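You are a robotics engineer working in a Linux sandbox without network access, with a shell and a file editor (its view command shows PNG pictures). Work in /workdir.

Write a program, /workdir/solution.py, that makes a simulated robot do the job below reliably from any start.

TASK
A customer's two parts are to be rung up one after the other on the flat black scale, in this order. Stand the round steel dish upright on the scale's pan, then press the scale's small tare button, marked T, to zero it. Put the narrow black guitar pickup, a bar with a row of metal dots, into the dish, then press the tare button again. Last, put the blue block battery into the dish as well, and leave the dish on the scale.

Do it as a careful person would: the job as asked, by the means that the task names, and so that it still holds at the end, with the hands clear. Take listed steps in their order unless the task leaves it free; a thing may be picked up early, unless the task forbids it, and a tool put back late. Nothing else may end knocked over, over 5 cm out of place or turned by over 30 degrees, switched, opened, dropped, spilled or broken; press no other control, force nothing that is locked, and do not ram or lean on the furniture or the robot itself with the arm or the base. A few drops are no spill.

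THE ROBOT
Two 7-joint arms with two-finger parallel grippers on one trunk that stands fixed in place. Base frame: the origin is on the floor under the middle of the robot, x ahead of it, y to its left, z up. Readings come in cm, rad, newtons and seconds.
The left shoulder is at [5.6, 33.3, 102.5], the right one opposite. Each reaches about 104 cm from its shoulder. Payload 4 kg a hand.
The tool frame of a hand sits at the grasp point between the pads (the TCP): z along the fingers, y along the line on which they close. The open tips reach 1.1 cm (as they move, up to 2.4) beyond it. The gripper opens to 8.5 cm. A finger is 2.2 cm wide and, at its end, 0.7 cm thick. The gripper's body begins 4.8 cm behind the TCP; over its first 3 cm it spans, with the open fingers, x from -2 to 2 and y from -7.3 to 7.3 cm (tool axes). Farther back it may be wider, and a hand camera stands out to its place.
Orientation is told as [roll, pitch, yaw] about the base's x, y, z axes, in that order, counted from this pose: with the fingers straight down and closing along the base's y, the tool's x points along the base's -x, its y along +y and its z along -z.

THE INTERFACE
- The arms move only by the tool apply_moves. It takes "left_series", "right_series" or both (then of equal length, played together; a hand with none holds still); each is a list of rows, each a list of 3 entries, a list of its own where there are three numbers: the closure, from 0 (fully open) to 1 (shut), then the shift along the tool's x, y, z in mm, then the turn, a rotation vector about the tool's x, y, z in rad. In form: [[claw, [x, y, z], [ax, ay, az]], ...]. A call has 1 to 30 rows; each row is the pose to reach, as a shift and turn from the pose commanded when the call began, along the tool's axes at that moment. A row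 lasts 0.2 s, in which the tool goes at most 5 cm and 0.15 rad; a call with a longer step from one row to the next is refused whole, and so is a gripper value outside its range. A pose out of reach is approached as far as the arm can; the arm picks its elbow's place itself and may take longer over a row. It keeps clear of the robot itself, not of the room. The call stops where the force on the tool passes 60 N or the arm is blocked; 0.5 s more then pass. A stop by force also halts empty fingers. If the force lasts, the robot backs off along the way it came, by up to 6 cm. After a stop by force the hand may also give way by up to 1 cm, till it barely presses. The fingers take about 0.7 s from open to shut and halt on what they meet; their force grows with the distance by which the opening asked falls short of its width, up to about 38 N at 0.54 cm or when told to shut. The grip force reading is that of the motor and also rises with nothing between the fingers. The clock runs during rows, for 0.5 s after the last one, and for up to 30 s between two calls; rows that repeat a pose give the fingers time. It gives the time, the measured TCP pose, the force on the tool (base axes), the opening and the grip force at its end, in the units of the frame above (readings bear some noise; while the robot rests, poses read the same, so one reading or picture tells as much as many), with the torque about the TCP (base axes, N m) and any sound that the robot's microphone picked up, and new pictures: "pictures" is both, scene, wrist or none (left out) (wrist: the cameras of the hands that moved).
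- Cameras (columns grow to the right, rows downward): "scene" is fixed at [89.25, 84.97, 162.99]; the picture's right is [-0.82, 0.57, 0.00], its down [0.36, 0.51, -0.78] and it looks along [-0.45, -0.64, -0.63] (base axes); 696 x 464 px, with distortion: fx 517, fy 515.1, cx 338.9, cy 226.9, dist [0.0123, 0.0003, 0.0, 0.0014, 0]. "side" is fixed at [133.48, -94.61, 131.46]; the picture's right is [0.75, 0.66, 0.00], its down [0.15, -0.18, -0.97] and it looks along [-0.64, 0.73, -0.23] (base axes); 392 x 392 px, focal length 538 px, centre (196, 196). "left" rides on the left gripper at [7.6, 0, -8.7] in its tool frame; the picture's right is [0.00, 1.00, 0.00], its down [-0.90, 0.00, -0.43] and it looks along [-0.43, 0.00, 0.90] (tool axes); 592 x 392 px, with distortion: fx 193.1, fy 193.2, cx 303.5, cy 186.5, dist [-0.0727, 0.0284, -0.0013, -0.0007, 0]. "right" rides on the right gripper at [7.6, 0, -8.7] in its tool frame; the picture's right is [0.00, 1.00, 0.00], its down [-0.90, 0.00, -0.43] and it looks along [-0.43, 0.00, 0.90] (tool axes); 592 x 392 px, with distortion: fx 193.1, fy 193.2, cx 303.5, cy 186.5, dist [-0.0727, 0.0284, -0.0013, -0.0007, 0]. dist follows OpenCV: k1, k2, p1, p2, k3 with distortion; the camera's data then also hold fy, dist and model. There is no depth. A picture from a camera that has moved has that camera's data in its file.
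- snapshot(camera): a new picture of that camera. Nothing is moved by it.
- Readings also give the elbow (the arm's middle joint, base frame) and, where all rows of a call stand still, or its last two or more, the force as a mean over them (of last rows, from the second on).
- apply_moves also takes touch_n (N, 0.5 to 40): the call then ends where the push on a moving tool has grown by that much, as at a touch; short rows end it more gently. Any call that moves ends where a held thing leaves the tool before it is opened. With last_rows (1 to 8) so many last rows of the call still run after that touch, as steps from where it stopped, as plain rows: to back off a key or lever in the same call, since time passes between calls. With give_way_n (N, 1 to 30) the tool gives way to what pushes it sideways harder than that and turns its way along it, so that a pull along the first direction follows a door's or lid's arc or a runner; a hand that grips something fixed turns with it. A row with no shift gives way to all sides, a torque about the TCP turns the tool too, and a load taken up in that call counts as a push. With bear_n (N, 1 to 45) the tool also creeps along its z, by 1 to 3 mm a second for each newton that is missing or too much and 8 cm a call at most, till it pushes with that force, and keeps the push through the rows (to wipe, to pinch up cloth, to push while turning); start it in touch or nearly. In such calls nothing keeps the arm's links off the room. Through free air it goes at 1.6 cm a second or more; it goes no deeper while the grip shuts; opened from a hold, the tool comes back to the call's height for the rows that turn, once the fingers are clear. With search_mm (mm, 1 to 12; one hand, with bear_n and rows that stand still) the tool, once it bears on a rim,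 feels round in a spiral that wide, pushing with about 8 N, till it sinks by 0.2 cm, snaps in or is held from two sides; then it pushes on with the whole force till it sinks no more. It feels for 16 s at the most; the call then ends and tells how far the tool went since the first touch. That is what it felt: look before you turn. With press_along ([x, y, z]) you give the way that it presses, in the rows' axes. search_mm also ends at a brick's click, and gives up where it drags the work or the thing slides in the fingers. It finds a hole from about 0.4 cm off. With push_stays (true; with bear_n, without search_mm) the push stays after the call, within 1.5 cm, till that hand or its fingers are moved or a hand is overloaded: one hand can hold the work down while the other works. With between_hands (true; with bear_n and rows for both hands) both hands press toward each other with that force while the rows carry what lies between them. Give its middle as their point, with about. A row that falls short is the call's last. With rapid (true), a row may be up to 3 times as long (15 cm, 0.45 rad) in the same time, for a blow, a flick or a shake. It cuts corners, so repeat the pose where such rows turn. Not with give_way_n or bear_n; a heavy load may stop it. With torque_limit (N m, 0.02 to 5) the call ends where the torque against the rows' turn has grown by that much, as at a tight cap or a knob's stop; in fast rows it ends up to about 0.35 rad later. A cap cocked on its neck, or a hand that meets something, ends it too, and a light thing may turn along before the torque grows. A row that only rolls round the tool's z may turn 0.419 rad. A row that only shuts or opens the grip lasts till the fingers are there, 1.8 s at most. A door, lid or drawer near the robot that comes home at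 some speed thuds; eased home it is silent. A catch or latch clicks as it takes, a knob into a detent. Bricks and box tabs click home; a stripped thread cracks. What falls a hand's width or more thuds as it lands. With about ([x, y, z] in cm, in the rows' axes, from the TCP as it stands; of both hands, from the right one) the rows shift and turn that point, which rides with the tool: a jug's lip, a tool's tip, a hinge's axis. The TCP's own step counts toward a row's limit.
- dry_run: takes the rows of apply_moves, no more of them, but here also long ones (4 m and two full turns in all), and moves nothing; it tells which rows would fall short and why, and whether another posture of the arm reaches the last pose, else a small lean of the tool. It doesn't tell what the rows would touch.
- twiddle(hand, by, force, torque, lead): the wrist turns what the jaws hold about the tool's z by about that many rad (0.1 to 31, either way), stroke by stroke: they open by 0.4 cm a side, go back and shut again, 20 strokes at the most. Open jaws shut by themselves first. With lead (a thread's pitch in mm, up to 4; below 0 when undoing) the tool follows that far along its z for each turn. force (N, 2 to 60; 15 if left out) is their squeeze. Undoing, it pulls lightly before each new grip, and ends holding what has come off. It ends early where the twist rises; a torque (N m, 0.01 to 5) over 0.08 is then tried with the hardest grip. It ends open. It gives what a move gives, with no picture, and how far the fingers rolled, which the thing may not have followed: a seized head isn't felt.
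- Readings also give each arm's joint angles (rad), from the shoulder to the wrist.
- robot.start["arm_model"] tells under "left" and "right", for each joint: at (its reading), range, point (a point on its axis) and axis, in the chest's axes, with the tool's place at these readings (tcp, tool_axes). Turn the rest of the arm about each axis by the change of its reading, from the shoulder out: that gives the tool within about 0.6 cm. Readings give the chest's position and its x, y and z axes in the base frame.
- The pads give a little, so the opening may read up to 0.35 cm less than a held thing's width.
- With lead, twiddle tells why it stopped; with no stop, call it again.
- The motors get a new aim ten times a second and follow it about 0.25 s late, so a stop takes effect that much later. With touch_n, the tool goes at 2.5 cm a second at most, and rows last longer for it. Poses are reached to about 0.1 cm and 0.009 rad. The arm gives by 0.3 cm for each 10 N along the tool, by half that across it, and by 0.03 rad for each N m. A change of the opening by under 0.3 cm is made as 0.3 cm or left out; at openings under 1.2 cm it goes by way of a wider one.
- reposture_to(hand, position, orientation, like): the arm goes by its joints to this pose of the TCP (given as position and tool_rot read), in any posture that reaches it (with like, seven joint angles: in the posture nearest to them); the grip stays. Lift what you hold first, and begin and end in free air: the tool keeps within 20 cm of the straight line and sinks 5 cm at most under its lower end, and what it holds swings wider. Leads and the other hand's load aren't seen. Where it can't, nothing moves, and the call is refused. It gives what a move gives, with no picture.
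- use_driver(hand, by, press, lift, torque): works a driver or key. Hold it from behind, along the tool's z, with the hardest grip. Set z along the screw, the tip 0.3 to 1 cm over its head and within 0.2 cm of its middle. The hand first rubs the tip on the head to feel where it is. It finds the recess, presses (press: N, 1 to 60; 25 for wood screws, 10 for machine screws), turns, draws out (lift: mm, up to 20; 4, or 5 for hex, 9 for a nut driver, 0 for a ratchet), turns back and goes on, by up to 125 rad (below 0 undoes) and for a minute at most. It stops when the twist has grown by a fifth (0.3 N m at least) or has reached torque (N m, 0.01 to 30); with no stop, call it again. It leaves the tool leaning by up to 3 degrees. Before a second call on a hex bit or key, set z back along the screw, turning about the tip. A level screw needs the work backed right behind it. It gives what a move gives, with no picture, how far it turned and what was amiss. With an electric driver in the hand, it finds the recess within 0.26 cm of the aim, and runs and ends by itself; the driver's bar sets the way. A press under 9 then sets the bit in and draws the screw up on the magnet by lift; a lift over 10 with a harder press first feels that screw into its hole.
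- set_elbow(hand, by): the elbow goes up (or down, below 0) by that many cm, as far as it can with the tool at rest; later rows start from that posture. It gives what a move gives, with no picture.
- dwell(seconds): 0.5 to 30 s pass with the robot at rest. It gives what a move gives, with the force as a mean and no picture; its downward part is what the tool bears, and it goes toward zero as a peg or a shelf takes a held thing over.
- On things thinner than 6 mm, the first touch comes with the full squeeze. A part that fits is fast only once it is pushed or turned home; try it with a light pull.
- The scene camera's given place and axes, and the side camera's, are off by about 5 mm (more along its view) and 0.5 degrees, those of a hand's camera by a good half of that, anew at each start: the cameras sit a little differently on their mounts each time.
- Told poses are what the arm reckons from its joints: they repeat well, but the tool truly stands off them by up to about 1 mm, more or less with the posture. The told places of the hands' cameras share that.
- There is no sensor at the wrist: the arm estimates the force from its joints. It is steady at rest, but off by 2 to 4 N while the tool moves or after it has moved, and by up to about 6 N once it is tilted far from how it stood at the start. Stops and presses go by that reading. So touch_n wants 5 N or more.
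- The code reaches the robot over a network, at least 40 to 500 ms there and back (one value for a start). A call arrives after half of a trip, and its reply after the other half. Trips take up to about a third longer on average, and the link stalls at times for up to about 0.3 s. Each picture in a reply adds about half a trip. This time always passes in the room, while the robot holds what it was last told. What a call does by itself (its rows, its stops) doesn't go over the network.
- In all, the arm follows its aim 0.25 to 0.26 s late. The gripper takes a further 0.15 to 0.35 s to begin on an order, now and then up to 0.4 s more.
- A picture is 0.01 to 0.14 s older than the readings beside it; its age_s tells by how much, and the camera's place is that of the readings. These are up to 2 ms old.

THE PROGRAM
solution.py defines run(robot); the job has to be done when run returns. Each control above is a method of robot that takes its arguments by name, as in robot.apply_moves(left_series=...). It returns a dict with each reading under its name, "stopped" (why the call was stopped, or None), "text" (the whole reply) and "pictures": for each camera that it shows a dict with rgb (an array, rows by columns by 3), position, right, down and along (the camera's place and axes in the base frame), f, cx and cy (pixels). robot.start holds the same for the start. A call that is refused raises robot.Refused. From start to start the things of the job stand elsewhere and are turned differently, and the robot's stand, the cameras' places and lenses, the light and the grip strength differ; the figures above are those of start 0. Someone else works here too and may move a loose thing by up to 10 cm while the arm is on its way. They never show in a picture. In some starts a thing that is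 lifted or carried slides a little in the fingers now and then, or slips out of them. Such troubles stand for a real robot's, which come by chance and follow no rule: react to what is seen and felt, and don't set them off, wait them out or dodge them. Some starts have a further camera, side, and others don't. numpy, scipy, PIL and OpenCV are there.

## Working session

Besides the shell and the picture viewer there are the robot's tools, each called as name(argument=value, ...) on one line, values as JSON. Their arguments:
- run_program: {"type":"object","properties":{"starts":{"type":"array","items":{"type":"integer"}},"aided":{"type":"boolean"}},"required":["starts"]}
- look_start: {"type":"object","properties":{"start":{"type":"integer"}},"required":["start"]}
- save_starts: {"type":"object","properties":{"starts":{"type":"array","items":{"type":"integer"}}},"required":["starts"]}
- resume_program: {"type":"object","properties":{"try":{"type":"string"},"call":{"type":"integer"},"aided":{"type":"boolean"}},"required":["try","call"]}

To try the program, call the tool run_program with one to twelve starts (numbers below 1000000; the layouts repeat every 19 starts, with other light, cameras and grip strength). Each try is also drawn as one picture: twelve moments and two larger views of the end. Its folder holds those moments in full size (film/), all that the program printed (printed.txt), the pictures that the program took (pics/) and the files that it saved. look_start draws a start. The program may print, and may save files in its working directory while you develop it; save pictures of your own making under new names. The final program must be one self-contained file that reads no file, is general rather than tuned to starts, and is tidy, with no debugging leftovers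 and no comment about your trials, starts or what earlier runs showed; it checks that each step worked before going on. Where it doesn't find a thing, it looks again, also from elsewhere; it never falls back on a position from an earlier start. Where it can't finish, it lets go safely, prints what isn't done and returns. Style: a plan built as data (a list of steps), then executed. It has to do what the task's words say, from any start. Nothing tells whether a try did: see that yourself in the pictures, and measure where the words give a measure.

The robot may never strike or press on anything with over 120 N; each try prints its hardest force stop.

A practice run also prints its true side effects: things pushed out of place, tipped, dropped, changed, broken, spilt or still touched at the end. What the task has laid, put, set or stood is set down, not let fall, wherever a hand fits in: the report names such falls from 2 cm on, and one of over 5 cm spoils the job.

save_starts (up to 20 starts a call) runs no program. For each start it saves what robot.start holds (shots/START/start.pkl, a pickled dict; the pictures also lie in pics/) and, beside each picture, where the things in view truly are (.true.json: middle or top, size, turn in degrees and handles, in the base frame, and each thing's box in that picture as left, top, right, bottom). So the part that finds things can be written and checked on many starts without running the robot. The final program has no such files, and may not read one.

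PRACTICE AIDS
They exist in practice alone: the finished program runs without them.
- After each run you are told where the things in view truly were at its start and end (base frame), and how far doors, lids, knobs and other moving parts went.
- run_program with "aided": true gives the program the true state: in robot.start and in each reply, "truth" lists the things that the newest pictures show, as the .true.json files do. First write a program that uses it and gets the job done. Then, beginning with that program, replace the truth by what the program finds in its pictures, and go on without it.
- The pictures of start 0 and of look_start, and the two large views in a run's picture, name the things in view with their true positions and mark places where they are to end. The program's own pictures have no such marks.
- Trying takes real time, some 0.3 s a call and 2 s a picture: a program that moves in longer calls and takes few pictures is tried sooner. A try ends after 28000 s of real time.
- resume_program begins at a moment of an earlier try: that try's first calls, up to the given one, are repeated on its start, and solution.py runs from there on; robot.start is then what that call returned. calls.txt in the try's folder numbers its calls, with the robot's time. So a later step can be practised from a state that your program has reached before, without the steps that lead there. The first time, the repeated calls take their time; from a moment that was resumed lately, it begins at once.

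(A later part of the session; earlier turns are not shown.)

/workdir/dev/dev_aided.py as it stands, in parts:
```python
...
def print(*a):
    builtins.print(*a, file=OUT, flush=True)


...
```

run_program(starts=[7004,7005,7006,7007,7008,7009,7010,7011,7012,7013])

```text
start 7004: the program ran to its end; ended at 249 s after 126 calls; force stops 0; side effects: none; picture: runs/031_start7004/film.png
truly, at the start (base frame, cm): steel parts dish middle [64.9, 24.4, 92.2], turned 9.0 degrees; kitchen scale pan top [69.8, -5.0, 91.9], turned -90.0 degrees; kitchen scale tare button middle [59.4, -10.5, 92.0], slid to -0.0 (shut 0.0, open 0.2); spare guitar pickup middle [59.5, -44.2, 90.9], turned -84.0 degrees; block battery middle [62.7, -37.3, 92.5], turned 177.0 degrees; kitchen scale middle [68.0, -5.0, 91.0], turned -90.0 degrees
truly, at the end (base frame, cm): steel parts dish middle [69.6, -5.1, 94.0], turned -18.0 degrees; kitchen scale pan top [69.8, -5.0, 91.9], turned -90.0 degrees; kitchen scale tare button middle [59.4, -10.5, 92.0], slid to -0.0 (shut 0.0, open 0.2); spare guitar pickup middle [68.8, -2.6, 94.1], turned 24.0 degrees; block battery middle [70.8, -7.3, 95.7], turned -156.0 degrees; kitchen scale middle [68.0, -5.0, 91.0], turned -90.0 degrees; loose guitar neck middle [82.4, 46.5, 91.2], turned -89.0 degrees
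truly, parts that move: kitchen scale tare button slides from 0 (shut) to 2 (open) mm: -0 at the start, -0 to 1.5 on the way, -0 at the end; white jig wire turns from -8 (shut) to 22 (open) degrees: 12 at the start, 12 to 12 on the way, 12 at the end
Done: both parts are in the dish on the scale, which was tared before each.

start 7005: the program ran to its end; ended at 228 s after 107 calls; force stops 0; side effects: none; picture: runs/031_start7005/film.png
truly, at the start (base frame, cm): steel parts dish middle [64.3, 44.9, 92.2], turned 5.0 degrees; kitchen scale pan top [69.8, 5.0, 91.9], turned -90.0 degrees; kitchen scale tare button middle [59.4, -0.5, 92.0], slid to -0.0 (shut 0.0, open 0.2); spare guitar pickup middle [75.8, -22.2, 90.9], turned -135.0 degrees; block battery middle [76.0, -8.2, 92.5], turned -139.0 degrees; kitchen scale middle [68.0, 5.0, 91.0], turned -90.0 degrees
truly, at the end (base frame, cm): steel parts dish middle [70.0, 4.5, 94.0], turned -36.0 degrees; kitchen scale pan top [69.8, 5.0, 91.9], turned -90.0 degrees; kitchen scale tare button middle [59.4, -0.5, 92.0], slid to -0.0 (shut 0.0, open 0.2); spare guitar pickup middle [68.9, 6.0, 94.1], turned -150.0 degrees; block battery middle [71.3, 1.9, 95.7], turned -172.0 degrees; kitchen scale middle [68.0, 5.0, 91.0], turned -90.0 degrees
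truly, parts that move: kitchen scale tare button slides from 0 (shut) to 2 (open) mm: -0 at the start, -0 to 1.5 on the way, -0 at the end; white jig wire turns from -8 (shut) to 22 (open) degrees: 12 at the start, 12 to 12 on the way, 12 at the end; red pliers handle turns from 0 (shut) to 32 (open) degrees: -0 at the start, -0 to -0 on the way, -0 at the end
Done: both parts are in the dish on the scale, which was tared before each.

start 7006: the program ran to its end; ended at 195 s after 90 calls; force stops 0; side effects: none; picture: runs/031_start7006/film.png
truly, at the start (base frame, cm): steel parts dish middle [62.0, 41.1, 92.2], turned 158.0 degrees; kitchen scale pan top [69.8, 0.0, 91.9], turned -90.0 degrees; kitchen scale tare button middle [59.4, -5.5, 92.0], slid to -0.0 (shut 0.0, open 0.2); spare guitar pickup middle [73.2, -14.5, 90.9], turned -68.0 degrees; block battery middle [57.5, -41.0, 92.5], turned -149.0 degrees
truly, at the end (base frame, cm): steel parts dish middle [70.3, -0.1, 94.0], turned 124.0 degrees; kitchen scale pan top [69.8, 0.0, 91.9], turned -90.0 degrees; kitchen scale tare button middle [59.4, -5.5, 92.0], slid to -0.0 (shut 0.0, open 0.2); spare guitar pickup middle [69.3, 1.8, 94.1], turned 27.0 degrees; block battery middle [71.4, -2.6, 95.7], turned -153.0 degrees; loose guitar neck middle [82.4, 51.5, 91.2], turned -89.0 degrees; kitchen scale middle [68.0, 0.0, 91.0], turned -90.0 degrees
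truly, parts that move: kitchen scale tare button slides from 0 (shut) to 2 (open) mm: -0 at the start, -0 to 1.6 on the way, -0 at the end; white jig wire turns from -8 (shut) to 22 (open) degrees: 12 at the start, 12 to 12 on the way, 12 at the end; red pliers handle turns from 0 (shut) to 32 (open) degrees: -0 at the start, -0 to -0 on the way, -0 at the end
Done: both parts are in the dish on the scale, which was tared before each.

start 7007: the program ran to its end; ended at 168 s after 91 calls; force stops 0; side effects: none; picture: runs/031_start7007/film.png
truly, at the start (base frame, cm): steel parts dish middle [63.9, 42.2, 92.2], turned 51.0 degrees; kitchen scale pan top [69.8, 0.0, 91.9], turned -90.0 degrees; kitchen scale tare button middle [59.4, -5.5, 92.0], slid to -0.0 (shut 0.0, open 0.2); spare guitar pickup middle [58.5, -33.5, 90.9], turned 8.0 degrees; block battery middle [65.8, -41.6, 92.5], turned -124.0 degrees
truly, at the end (base frame, cm): steel parts dish middle [69.5, -0.6, 94.0], turned 13.0 degrees; kitchen scale pan top [69.8, 0.0, 91.9], turned -90.0 degrees; kitchen scale tare button middle [59.4, -5.5, 92.0], slid to -0.0 (shut 0.0, open 0.2); spare guitar pickup middle [68.3, 1.3, 94.1], turned 27.0 degrees; block battery middle [70.7, -2.6, 95.7], turned -153.0 degrees; loose guitar neck middle [82.4, 51.5, 91.2], turned -89.0 degrees
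truly, parts that move: kitchen scale tare button slides from 0 (shut) to 2 (open) mm: -0 at the start, -0 to 1.5 on the way, -0 at the end; white jig wire turns from -8 (shut) to 22 (open) degrees: 12 at the start, 12 to 12 on the way, 12 at the end
Done: both parts are in the dish on the scale, which was tared before each.

start 7008: the program ran to its end; ended at 191 s after 90 calls; force stops 0; side effects: none; picture: runs/031_start7008/film.png
truly, at the start (base frame, cm): steel parts dish middle [63.0, 28.6, 92.2], turned 94.0 degrees; kitchen scale pan top [69.8, 0.0, 91.9], turned -90.0 degrees; kitchen scale tare button middle [59.4, -5.5, 92.0], slid to -0.0 (shut 0.0, open 0.2); spare guitar pickup middle [72.6, -38.3, 90.9], turned -84.0 degrees; block battery middle [63.4, -47.1, 92.5], turned 134.0 degrees
truly, at the end (base frame, cm): steel parts dish middle [70.1, 0.2, 94.0], turned 67.0 degrees; kitchen scale pan top [69.8, 0.0, 91.9], turned -90.0 degrees; kitchen scale tare button middle [59.4, -5.5, 92.0], slid to -0.0 (shut 0.0, open 0.2); spare guitar pickup middle [68.1, 1.2, 94.1], turned 27.0 degrees; block battery middle [71.0, -2.5, 95.7], turned -153.0 degrees; loose guitar neck middle [82.4, 51.5, 91.2], turned -89.0 degrees
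truly, parts that move: kitchen scale tare button slides from 0 (shut) to 2 (open) mm: -0 at the start, -0 to 1.6 on the way, -0 at the end; white jig wire turns from -8 (shut) to 22 (open) degrees: 12 at the start, 12 to 12 on the way, 12 at the end
Done: both parts are in the dish on the scale, which was tared before each.

start 7009: the program ran to its end; ended at 167 s after 90 calls; force stops 0; side effects: none; picture: runs/031_start7009/film.png
truly, at the start (base frame, cm): steel parts dish middle [54.8, 13.3, 92.2], turned -2.0 degrees; kitchen scale pan top [64.8, -5.0, 91.9], turned -90.0 degrees; kitchen scale tare button middle [54.4, -10.5, 92.0], slid to -0.0 (shut 0.0, open 0.2); spare guitar pickup middle [62.8, -47.6, 90.9], turned -18.0 degrees; block battery middle [51.5, -39.0, 92.5], turned 20.0 degrees; kitchen scale middle [63.0, -5.0, 91.0], turned -90.0 degrees
truly, at the end (base frame, cm): steel parts dish middle [64.4, -5.1, 94.0], turned -18.0 degrees; kitchen scale pan top [64.8, -5.0, 91.9], turned -90.0 degrees; kitchen scale tare button middle [54.4, -10.5, 92.0], slid to -0.0 (shut 0.0, open 0.2); spare guitar pickup middle [63.5, -3.5, 94.1], turned 25.0 degrees; block battery middle [65.8, -7.6, 95.7], turned 26.0 degrees; loose guitar neck middle [77.4, 46.5, 91.2], turned -89.0 degrees; kitchen scale middle [63.0, -5.0, 91.0], turned -90.0 degrees; sanding block middle [83.0, -25.0, 91.6], turned -18.0 degrees; white jig wire middle [84.9, 21.3, 92.0], turned to 12.0 degrees (shut -8.0, open 22.0); potentiometer wiring jig middle [86.5, 25.0, 91.6], turned -81.0 degrees
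truly, parts that move: kitchen scale tare button slides from 0 (shut) to 2 (open) mm: -0 at the start, -0 to 1.5 on the way, -0 at the end; white jig wire turns from -8 (shut) to 22 (open) degrees: 12 at the start, 12 to 12 on the way, 12 at the end
Done: both parts are in the dish on the scale, which was tared before each.

start 7010: the program ran to its end; ended at 222 s after 103 calls; force stops 0; side effects: none; picture: runs/031_start7010/film.png
truly, at the start (base frame, cm): steel parts dish middle [63.0, 52.2, 92.2], turned -27.0 degrees; kitchen scale pan top [69.8, 5.0, 91.9], turned -90.0 degrees; kitchen scale tare button middle [59.4, -0.5, 92.0], slid to -0.0 (shut 0.0, open 0.2); spare guitar pickup middle [67.0, -20.2, 90.9], turned 88.0 degrees; block battery middle [55.5, -22.5, 92.5], turned 15.0 degrees; kitchen scale middle [68.0, 5.0, 91.0], turned -90.0 degrees
truly, at the end (base frame, cm): steel parts dish middle [70.0, 5.4, 94.0], turned -63.0 degrees; kitchen scale pan top [69.8, 5.0, 91.9], turned -90.0 degrees; kitchen scale tare button middle [59.4, -0.5, 92.0], slid to -0.0 (shut 0.0, open 0.2); spare guitar pickup middle [68.8, 6.6, 94.1], turned 31.0 degrees; block battery middle [71.1, 2.7, 95.7], turned 8.0 degrees; kitchen scale middle [68.0, 5.0, 91.0], turned -90.0 degrees
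truly, parts that move: kitchen scale tare button slides from 0 (shut) to 2 (open) mm: -0 at the start, -0 to 1.5 on the way, -0 at the end; white jig wire turns from -8 (shut) to 22 (open) degrees: 12 at the start, 12 to 12 on the way, 12 at the end
Done: both parts are in the dish on the scale, which was tared before each.

start 7011: the program ran to its end; ended at 163 s after 90 calls; force stops 0; side effects: none; picture: runs/031_start7011/film.png
truly, at the start (base frame, cm): steel parts dish middle [62.6, 49.3, 92.2], turned -168.0 degrees; kitchen scale pan top [69.8, 5.0, 91.9], turned -90.0 degrees; kitchen scale tare button middle [59.4, -0.5, 92.0], slid to -0.0 (shut 0.0, open 0.2); spare guitar pickup middle [71.0, -14.8, 90.9], turned -15.0 degrees; block battery middle [71.3, -36.4, 92.5], turned 145.0 degrees; kitchen scale middle [68.0, 5.0, 91.0], turned -90.0 degrees
truly, at the end (base frame, cm): steel parts dish middle [69.9, 5.0, 94.0], turned 148.0 degrees; kitchen scale pan top [69.8, 5.0, 91.9], turned -90.0 degrees; kitchen scale tare button middle [59.4, -0.5, 92.0], slid to -0.0 (shut 0.0, open 0.2); spare guitar pickup middle [68.7, 6.7, 94.1], turned 30.0 degrees; block battery middle [71.3, 2.7, 95.7], turned -149.0 degrees; kitchen scale middle [68.0, 5.0, 91.0], turned -90.0 degrees
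truly, parts that move: kitchen scale tare button slides from 0 (shut) to 2 (open) mm: -0 at the start, -0 to 1.5 on the way, -0 at the end; white jig wire turns from -8 (shut) to 22 (open) degrees: 12 at the start, 12 to 12 on the way, 12 at the end
Done: both parts are in the dish on the scale, which was tared before each.

start 7012: the program ran to its end; ended at 207 s after 100 calls; force stops 0; side effects: none; picture: runs/031_start7012/film.png
truly, at the start (base frame, cm): steel parts dish middle [64.6, 22.3, 92.2], turned -160.0 degrees; kitchen scale pan top [69.8, 0.0, 91.9], turned -90.0 degrees; kitchen scale tare button middle [59.4, -5.5, 92.0], slid to -0.0 (shut 0.0, open 0.2); spare guitar pickup middle [75.0, -17.5, 90.9], turned 31.0 degrees; block battery middle [60.2, -46.7, 92.5], turned 114.0 degrees
truly, at the end (base frame, cm): steel parts dish middle [69.5, -0.1, 94.0], turned 176.0 degrees; kitchen scale pan top [69.8, 0.0, 91.9], turned -90.0 degrees; kitchen scale tare button middle [59.4, -5.5, 92.0], slid to -0.0 (shut 0.0, open 0.2); spare guitar pickup middle [68.3, 2.2, 94.1], turned 28.0 degrees; block battery middle [70.5, -2.0, 95.7], turned -152.0 degrees; loose guitar neck middle [82.4, 51.5, 91.2], turned -89.0 degrees
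truly, parts that move: kitchen scale tare button slides from 0 (shut) to 2 (open) mm: -0 at the start, -0 to 1.5 on the way, -0 at the end; white jig wire turns from -8 (shut) to 22 (open) degrees: 12 at the start, 12 to 12 on the way, 12 at the end
Done: both parts are in the dish on the scale, which was tared before each.

start 7013: the program ran to its end; ended at 178 s after 102 calls; force stops 0; side effects: none; picture: runs/031_start7013/film.png
truly, at the start (base frame, cm): steel parts dish middle [54.8, 25.8, 92.2], turned 8.0 degrees; kitchen scale pan top [64.8, -5.0, 91.9], turned -90.0 degrees; kitchen scale tare button middle [54.4, -10.5, 92.0], slid to -0.0 (shut 0.0, open 0.2); spare guitar pickup middle [60.6, -19.6, 90.9], turned 45.0 degrees; block battery middle [72.4, -40.9, 92.5], turned -39.0 degrees; kitchen scale middle [63.0, -5.0, 91.0], turned -90.0 degrees
truly, at the end (base frame, cm): steel parts dish middle [64.5, -5.5, 94.0], turned -18.0 degrees; kitchen scale pan top [64.8, -5.0, 91.9], turned -90.0 degrees; kitchen scale tare button middle [54.4, -10.5, 92.0], slid to -0.0 (shut 0.0, open 0.2); spare guitar pickup middle [63.3, -4.0, 94.3], turned 25.0 degrees; block battery middle [65.7, -8.0, 95.7], turned 25.0 degrees; loose guitar neck middle [77.4, 46.5, 91.2], turned -89.0 degrees; kitchen scale middle [63.0, -5.0, 91.0], turned -90.0 degrees; sanding block middle [83.0, -25.0, 91.6], turned -18.0 degrees; white jig wire middle [84.9, 21.3, 92.0], turned to 12.0 degrees (shut -8.0, open 22.0); potentiometer wiring jig middle [86.5, 25.0, 91.6], turned -81.0 degrees
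truly, parts that move: kitchen scale tare button slides from 0 (shut) to 2 (open) mm: -0 at the start, -0 to 1.5 on the way, -0 at the end; white jig wire turns from -8 (shut) to 22 (open) degrees: 12 at the start, 12 to 12 on the way, 12 at the end
Done: both parts are in the dish on the scale, which was tared before each.
```

run_program(starts=[7014,7015,7016,7017,7018,7019,7020,7021,7022])

```text
start 7014: the program ran to its end; ended at 163 s after 91 calls; force stops 0; side effects: none; picture: runs/032_start7014/film.png
truly, at the start (base frame, cm): steel parts dish middle [68.1, 21.3, 92.2], turned -35.0 degrees; kitchen scale pan top [74.8, -5.0, 91.9], turned -90.0 degrees; kitchen scale tare button middle [64.4, -10.5, 92.0], slid to -0.0 (shut 0.0, open 0.2); spare guitar pickup middle [76.0, -44.8, 90.9], turned 7.0 degrees; block battery middle [66.4, -28.5, 92.5], turned -7.0 degrees
truly, at the end (base frame, cm): steel parts dish middle [74.8, -5.1, 94.0], turned -53.0 degrees; kitchen scale pan top [74.8, -5.0, 91.9], turned -90.0 degrees; kitchen scale tare button middle [64.4, -10.5, 92.0], slid to -0.0 (shut 0.0, open 0.2); spare guitar pickup middle [73.7, -3.0, 94.1], turned 22.0 degrees; block battery middle [75.7, -7.3, 95.7], turned 22.0 degrees; kitchen scale middle [73.0, -5.0, 91.0], turned -90.0 degrees
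truly, parts that move: kitchen scale tare button slides from 0 (shut) to 2 (open) mm: -0 at the start, -0 to 1.6 on the way, -0 at the end; white jig wire turns from -8 (shut) to 22 (open) degrees: 12 at the start, 12 to 12 on the way, 12 at the end; red pliers handle turns from 0 (shut) to 32 (open) degrees: -0 at the start, -0 to -0 on the way, -0 at the end
Done: both parts are in the dish on the scale, which was tared before each.

start 7015: the program ran to its end; ended at 160 s after 91 calls; force stops 0; side effects: none; picture: runs/032_start7015/film.png
truly, at the start (base frame, cm): steel parts dish middle [68.4, 47.4, 92.2], turned -95.0 degrees; kitchen scale pan top [69.8, 0.0, 91.9], turned -90.0 degrees; kitchen scale tare button middle [59.4, -5.5, 92.0], slid to -0.0 (shut 0.0, open 0.2); spare guitar pickup middle [63.4, -31.5, 90.9], turned -163.0 degrees; block battery middle [56.8, -20.2, 92.5], turned -78.0 degrees; kitchen scale middle [68.0, 0.0, 91.0], turned -90.0 degrees
truly, at the end (base frame, cm): steel parts dish middle [69.4, -0.3, 94.0], turned -134.0 degrees; kitchen scale pan top [69.8, 0.0, 91.9], turned -90.0 degrees; kitchen scale tare button middle [59.4, -5.5, 92.0], slid to -0.0 (shut 0.0, open 0.2); spare guitar pickup middle [68.0, 1.6, 94.1], turned -152.0 degrees; block battery middle [70.3, -2.6, 95.7], turned -152.0 degrees; loose guitar neck middle [82.4, 51.5, 91.2], turned -89.0 degrees
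truly, parts that move: kitchen scale tare button slides from 0 (shut) to 2 (open) mm: -0 at the start, -0 to 1.4 on the way, -0 at the end; white jig wire turns from -8 (shut) to 22 (open) degrees: 12 at the start, 12 to 12 on the way, 12 at the end
Done: both parts are in the dish on the scale, which was tared before each.

start 7016: the program ran to its end; ended at 154 s after 89 calls; force stops 0; side effects: none; picture: runs/032_start7016/film.png
truly, at the start (base frame, cm): steel parts dish middle [64.9, 28.2, 92.2], turned 129.0 degrees; kitchen scale pan top [69.8, -5.0, 91.9], turned -90.0 degrees; kitchen scale tare button middle [59.4, -10.5, 92.0], slid to -0.0 (shut 0.0, open 0.2); spare guitar pickup middle [59.0, -32.3, 90.9], turned -69.0 degrees; block battery middle [78.4, -23.9, 92.5], turned -64.0 degrees; kitchen scale middle [68.0, -5.0, 91.0], turned -90.0 degrees
truly, at the end (base frame, cm): steel parts dish middle [69.8, -4.7, 94.0], turned 103.0 degrees; kitchen scale pan top [69.8, -5.0, 91.9], turned -90.0 degrees; kitchen scale tare button middle [59.4, -10.5, 92.0], slid to -0.0 (shut 0.0, open 0.2); spare guitar pickup middle [68.3, -2.6, 94.1], turned 24.0 degrees; block battery middle [70.5, -6.9, 95.7], turned -66.0 degrees; kitchen scale middle [68.0, -5.0, 91.0], turned -90.0 degrees; loose guitar neck middle [82.4, 46.5, 91.2], turned -89.0 degrees
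truly, parts that move: kitchen scale tare button slides from 0 (shut) to 2 (open) mm: -0 at the start, -0 to 1.5 on the way, -0 at the end; white jig wire turns from -8 (shut) to 22 (open) degrees: 12 at the start, 12 to 12 on the way, 12 at the end
Done: both parts are in the dish on the scale, which was tared before each.

start 7017: the program ran to its end; ended at 160 s after 89 calls; force stops 0; side effects: none; picture: runs/032_start7017/film.png
truly, at the start (base frame, cm): steel parts dish middle [64.6, 30.0, 92.2], turned -170.0 degrees; kitchen scale pan top [69.8, 0.0, 91.9], turned -90.0 degrees; kitchen scale tare button middle [59.4, -5.5, 92.0], slid to -0.0 (shut 0.0, open 0.2); spare guitar pickup middle [76.4, -31.6, 90.9], turned -69.0 degrees; block battery middle [67.6, -31.2, 92.5], turned 166.0 degrees; kitchen scale middle [68.0, 0.0, 91.0], turned -90.0 degrees
truly, at the end (base frame, cm): steel parts dish middle [70.0, -0.4, 94.0], turned 166.0 degrees; kitchen scale pan top [69.8, 0.0, 91.9], turned -90.0 degrees; kitchen scale tare button middle [59.4, -5.5, 92.0], slid to -0.0 (shut 0.0, open 0.2); spare guitar pickup middle [69.0, 1.1, 94.1], turned 27.0 degrees; block battery middle [71.3, -2.8, 95.7], turned -153.0 degrees; loose guitar neck middle [82.4, 51.5, 91.2], turned -89.0 degrees
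truly, parts that move: kitchen scale tare button slides from 0 (shut) to 2 (open) mm: -0 at the start, -0 to 1.6 on the way, -0 at the end; white jig wire turns from -8 (shut) to 22 (open) degrees: 12 at the start, 12 to 12 on the way, 12 at the end
Done: both parts are in the dish on the scale, which was tared before each.

start 7018: the program ran to its end; ended at 175 s after 91 calls; force stops 0; side effects: none; picture: runs/032_start7018/film.png
truly, at the start (base frame, cm): steel parts dish middle [57.3, 32.8, 92.2], turned 157.0 degrees; kitchen scale pan top [64.8, -5.0, 91.9], turned -90.0 degrees; kitchen scale tare button middle [54.4, -10.5, 92.0], slid to -0.0 (shut 0.0, open 0.2); spare guitar pickup middle [71.7, -39.6, 90.9], turned -159.0 degrees; block battery middle [61.2, -45.1, 92.5], turned -154.0 degrees; kitchen scale middle [63.0, -5.0, 91.0], turned -90.0 degrees
truly, at the end (base frame, cm): steel parts dish middle [64.7, -4.7, 94.0], turned 123.0 degrees; kitchen scale pan top [64.8, -5.0, 91.9], turned -90.0 degrees; kitchen scale tare button middle [54.4, -10.5, 92.0], slid to -0.0 (shut 0.0, open 0.2); spare guitar pickup middle [63.6, -2.9, 94.1], turned -154.0 degrees; block battery middle [65.7, -7.1, 95.7], turned -155.0 degrees; loose guitar neck middle [77.4, 46.5, 91.2], turned -89.0 degrees; kitchen scale middle [63.0, -5.0, 91.0], turned -90.0 degrees; sanding block middle [83.0, -25.0, 91.6], turned -18.0 degrees; white jig wire middle [84.9, 21.3, 92.0], turned to 12.0 degrees (shut -8.0, open 22.0); potentiometer wiring jig middle [86.5, 25.0, 91.6], turned -81.0 degrees
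truly, parts that move: kitchen scale tare button slides from 0 (shut) to 2 (open) mm: -0 at the start, -0 to 1.5 on the way, -0 at the end; white jig wire turns from -8 (shut) to 22 (open) degrees: 12 at the start, 12 to 12 on the way, 12 at the end
Done: both parts are in the dish on the scale, which was tared before each.

start 7019: the program ran to its end; ended at 154 s after 90 calls; force stops 0; side effects: none; picture: runs/032_start7019/film.png
truly, at the start (base frame, cm): steel parts dish middle [62.3, 46.8, 92.2], turned -27.0 degrees; kitchen scale pan top [69.8, 5.0, 91.9], turned -90.0 degrees; kitchen scale tare button middle [59.4, -0.5, 92.0], slid to -0.0 (shut 0.0, open 0.2); spare guitar pickup middle [56.8, -10.5, 90.9], turned -128.0 degrees; block battery middle [68.7, -23.4, 92.5], turned -122.0 degrees; kitchen scale middle [68.0, 5.0, 91.0], turned -90.0 degrees
truly, at the end (base frame, cm): steel parts dish middle [69.9, 5.6, 94.0], turned -65.0 degrees; kitchen scale pan top [69.8, 5.0, 91.9], turned -90.0 degrees; kitchen scale tare button middle [59.4, -0.5, 92.0], slid to -0.0 (shut 0.0, open 0.2); spare guitar pickup middle [68.6, 7.0, 94.1], turned -149.0 degrees; block battery middle [71.1, 3.0, 95.7], turned -149.0 degrees; kitchen scale middle [68.0, 5.0, 91.0], turned -90.0 degrees
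truly, parts that move: kitchen scale tare button slides from 0 (shut) to 2 (open) mm: -0 at the start, -0 to 1.5 on the way, -0 at the end; white jig wire turns from -8 (shut) to 22 (open) degrees: 12 at the start, 12 to 12 on the way, 12 at the end
Done: both parts are in the dish on the scale, which was tared before each.

start 7020: the program ran to its end; ended at 174 s after 103 calls; force stops 0; side effects: none; picture: runs/032_start7020/film.png
truly, at the start (base frame, cm): steel parts dish middle [61.4, 40.0, 92.2], turned 27.0 degrees; kitchen scale pan top [69.8, 0.0, 91.9], turned -90.0 degrees; kitchen scale tare button middle [59.4, -5.5, 92.0], slid to -0.0 (shut 0.0, open 0.2); spare guitar pickup middle [57.3, -25.5, 90.9], turned -4.0 degrees; block battery middle [71.8, -13.7, 92.5], turned 134.0 degrees; kitchen scale middle [68.0, 0.0, 91.0], turned -90.0 degrees
truly, at the end (base frame, cm): steel parts dish middle [69.9, -0.1, 94.0], turned -8.0 degrees; kitchen scale pan top [69.8, 0.0, 91.9], turned -90.0 degrees; kitchen scale tare button middle [59.4, -5.5, 92.0], slid to -0.0 (shut 0.0, open 0.2); spare guitar pickup middle [69.2, 1.7, 94.1], turned 27.0 degrees; block battery middle [71.2, -2.5, 95.7], turned -153.0 degrees; loose guitar neck middle [82.4, 51.5, 91.2], turned -89.0 degrees
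truly, parts that move: kitchen scale tare button slides from 0 (shut) to 2 (open) mm: -0 at the start, -0 to 1.6 on the way, -0 at the end; white jig wire turns from -8 (shut) to 22 (open) degrees: 12 at the start, 12 to 12 on the way, 12 at the end
Done: both parts are in the dish on the scale, which was tared before each.

start 7021: the program ran to its end; ended at 193 s after 107 calls; force stops 0; side effects: none; picture: runs/032_start7021/film.png
truly, at the start (base frame, cm): steel parts dish middle [70.2, 45.8, 92.2], turned 31.0 degrees; kitchen scale pan top [74.8, 0.0, 91.9], turned -90.0 degrees; kitchen scale tare button middle [64.4, -5.5, 92.0], slid to -0.0 (shut 0.0, open 0.2); spare guitar pickup middle [79.8, -27.5, 90.9], turned 141.0 degrees; block battery middle [66.9, -30.5, 92.5], turned -55.0 degrees; kitchen scale middle [73.0, 0.0, 91.0], turned -90.0 degrees
truly, at the end (base frame, cm): steel parts dish middle [75.6, 0.1, 94.0], turned 4.0 degrees; kitchen scale pan top [74.8, 0.0, 91.9], turned -90.0 degrees; kitchen scale tare button middle [64.4, -5.5, 92.0], slid to -0.0 (shut 0.0, open 0.2); spare guitar pickup middle [74.4, 1.7, 94.1], turned -154.0 degrees; block battery middle [76.9, -2.4, 95.7], turned 25.0 degrees
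truly, parts that move: kitchen scale tare button slides from 0 (shut) to 2 (open) mm: -0 at the start, -0 to 1.4 on the way, -0 at the end; white jig wire turns from -8 (shut) to 22 (open) degrees: 12 at the start, 12 to 12 on the way, 12 at the end; red pliers handle turns from 0 (shut) to 32 (open) degrees: -0 at the start, -0 to -0 on the way, -0 at the end
Done: both parts are in the dish on the scale, which was tared before each.

start 7022: the program ran to its end; ended at 165 s after 92 calls; force stops 0; side effects: none; picture: runs/032_start7022/film.png
truly, at the start (base frame, cm): steel parts dish middle [68.3, 35.4, 92.2], turned -140.0 degrees; kitchen scale pan top [74.8, 0.0, 91.9], turned -90.0 degrees; kitchen scale tare button middle [64.4, -5.5, 92.0], slid to -0.0 (shut 0.0, open 0.2); spare guitar pickup middle [64.4, -31.2, 90.9], turned 20.0 degrees; block battery middle [82.7, -41.0, 92.5], turned -9.0 degrees; kitchen scale middle [73.0, 0.0, 91.0], turned -90.0 degrees
truly, at the end (base frame, cm): steel parts dish middle [74.7, -0.4, 94.0], turned -167.0 degrees; kitchen scale pan top [74.8, 0.0, 91.9], turned -90.0 degrees; kitchen scale tare button middle [64.4, -5.5, 92.0], slid to -0.0 (shut 0.0, open 0.2); spare guitar pickup middle [73.5, 1.8, 94.1], turned 26.0 degrees; block battery middle [76.0, -2.4, 95.7], turned 26.0 degrees
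truly, parts that move: kitchen scale tare button slides from 0 (shut) to 2 (open) mm: -0 at the start, -0 to 1.4 on the way, -0 at the end; white jig wire turns from -8 (shut) to 22 (open) degrees: 12 at the start, 12 to 12 on the way, 12 at the end
Done: both parts are in the dish on the scale, which was tared before each.
```

```bash
cd /workdir; cmp solution.py dev/main.py && echo unchanged; python - <<'EOF'
import cv2,glob,numpy as np
ims=[]
for r in sorted(glob.glob('runs/031_*')+glob.glob('runs/032_*')):
    f=sorted(glob.glob(r+'/pics/*_right.png'))[-1]
    im=cv2.imread(f)[35:250,195:410].copy(); cv2.putText(im,r[-4:],(2,14),0,.5,(0,0,255),1); ims.append(im)
    n=sum('snapshot' in l for l in open(r+'/calls.txt')); print(r[-4:],n,end='; ')
while len(ims)%5: ims.append(np.zeros_like(ims[0]))
cv2.imwrite('view/a.png',np.vstack([np.hstack(ims[k:k+5]) for k in range(0,len(ims),5)]))
EOF
```

```text
unchanged
7004 37; 7005 31; 7006 26; 7007 26; 7008 26; 7009 26; 7010 29; 7011 26; 7012 30; 7013 30; 7014 26; 7015 26; 7016 26; 7017 26; 7018 26; 7019 26; 7020 30; 7021 31; 7022 26; 
```

View /workdir/view/a.png

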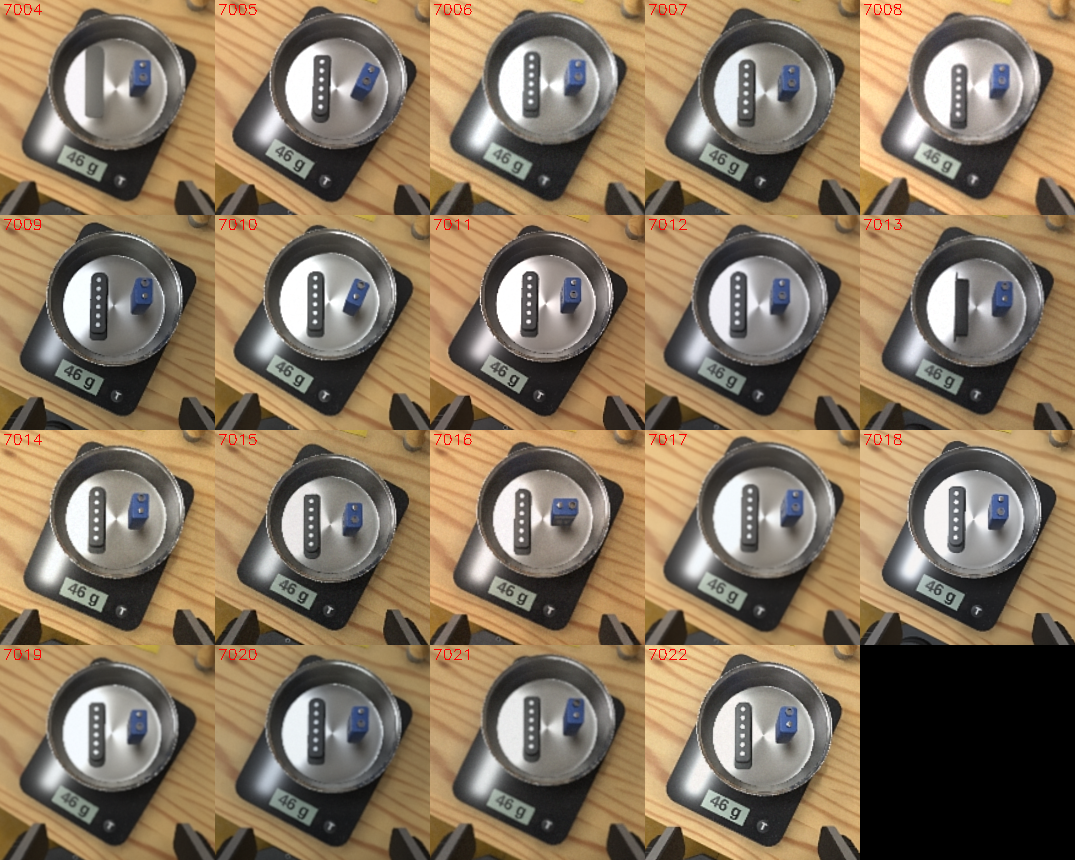

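```bash
cd /workdir && cmp solution.py dev/main.py && echo same && wc -l solution.py && grep -n -i -E "truth|open\(|pickle|imwrite|\.json" solution.py; ls runs | tail -25; for s in 7004 7005 7010 7012 7013 7020 7021; do d=$(ls -d runs/*_${s}* 2>/dev/null | head -1); echo "== $d"; ls $d; cat $d/printed.txt; done
```

```text
same
1147 solution.py
030_start6009
030_start6012
030_start6013
030_start6016
030_start6017
030_start6018
031_start7004
031_start7005
031_start7006
031_start7007
031_start7008
031_start7009
031_start7010
031_start7011
031_start7012
031_start7013
032_start7014
032_start7015
032_start7016
032_start7017
032_start7018
032_start7019
032_start7020
032_start7021
032_start7022
== 
dev
pics
runs
shots
solution.py
start0
view
== 
dev
pics
runs
shots
solution.py
start0
view
== 
dev
pics
runs
shots
solution.py
start0
view
== 
dev
pics
runs
shots
solution.py
start0
view
== 
dev
pics
runs
shots
solution.py
start0
view
== 
dev
pics
runs
shots
solution.py
start0
view
== 
dev
pics
runs
shots
solution.py
start0
viewcat: /printed.txt: No such file or directory
cat: /printed.txt: No such file or directory
cat: /printed.txt: No such file or directory
cat: /printed.txt: No such file or directory
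cat: /printed.txt: No such file or directory
cat: /printed.txt: No such file or directory
cat: /printed.txt: No such file or directory
```

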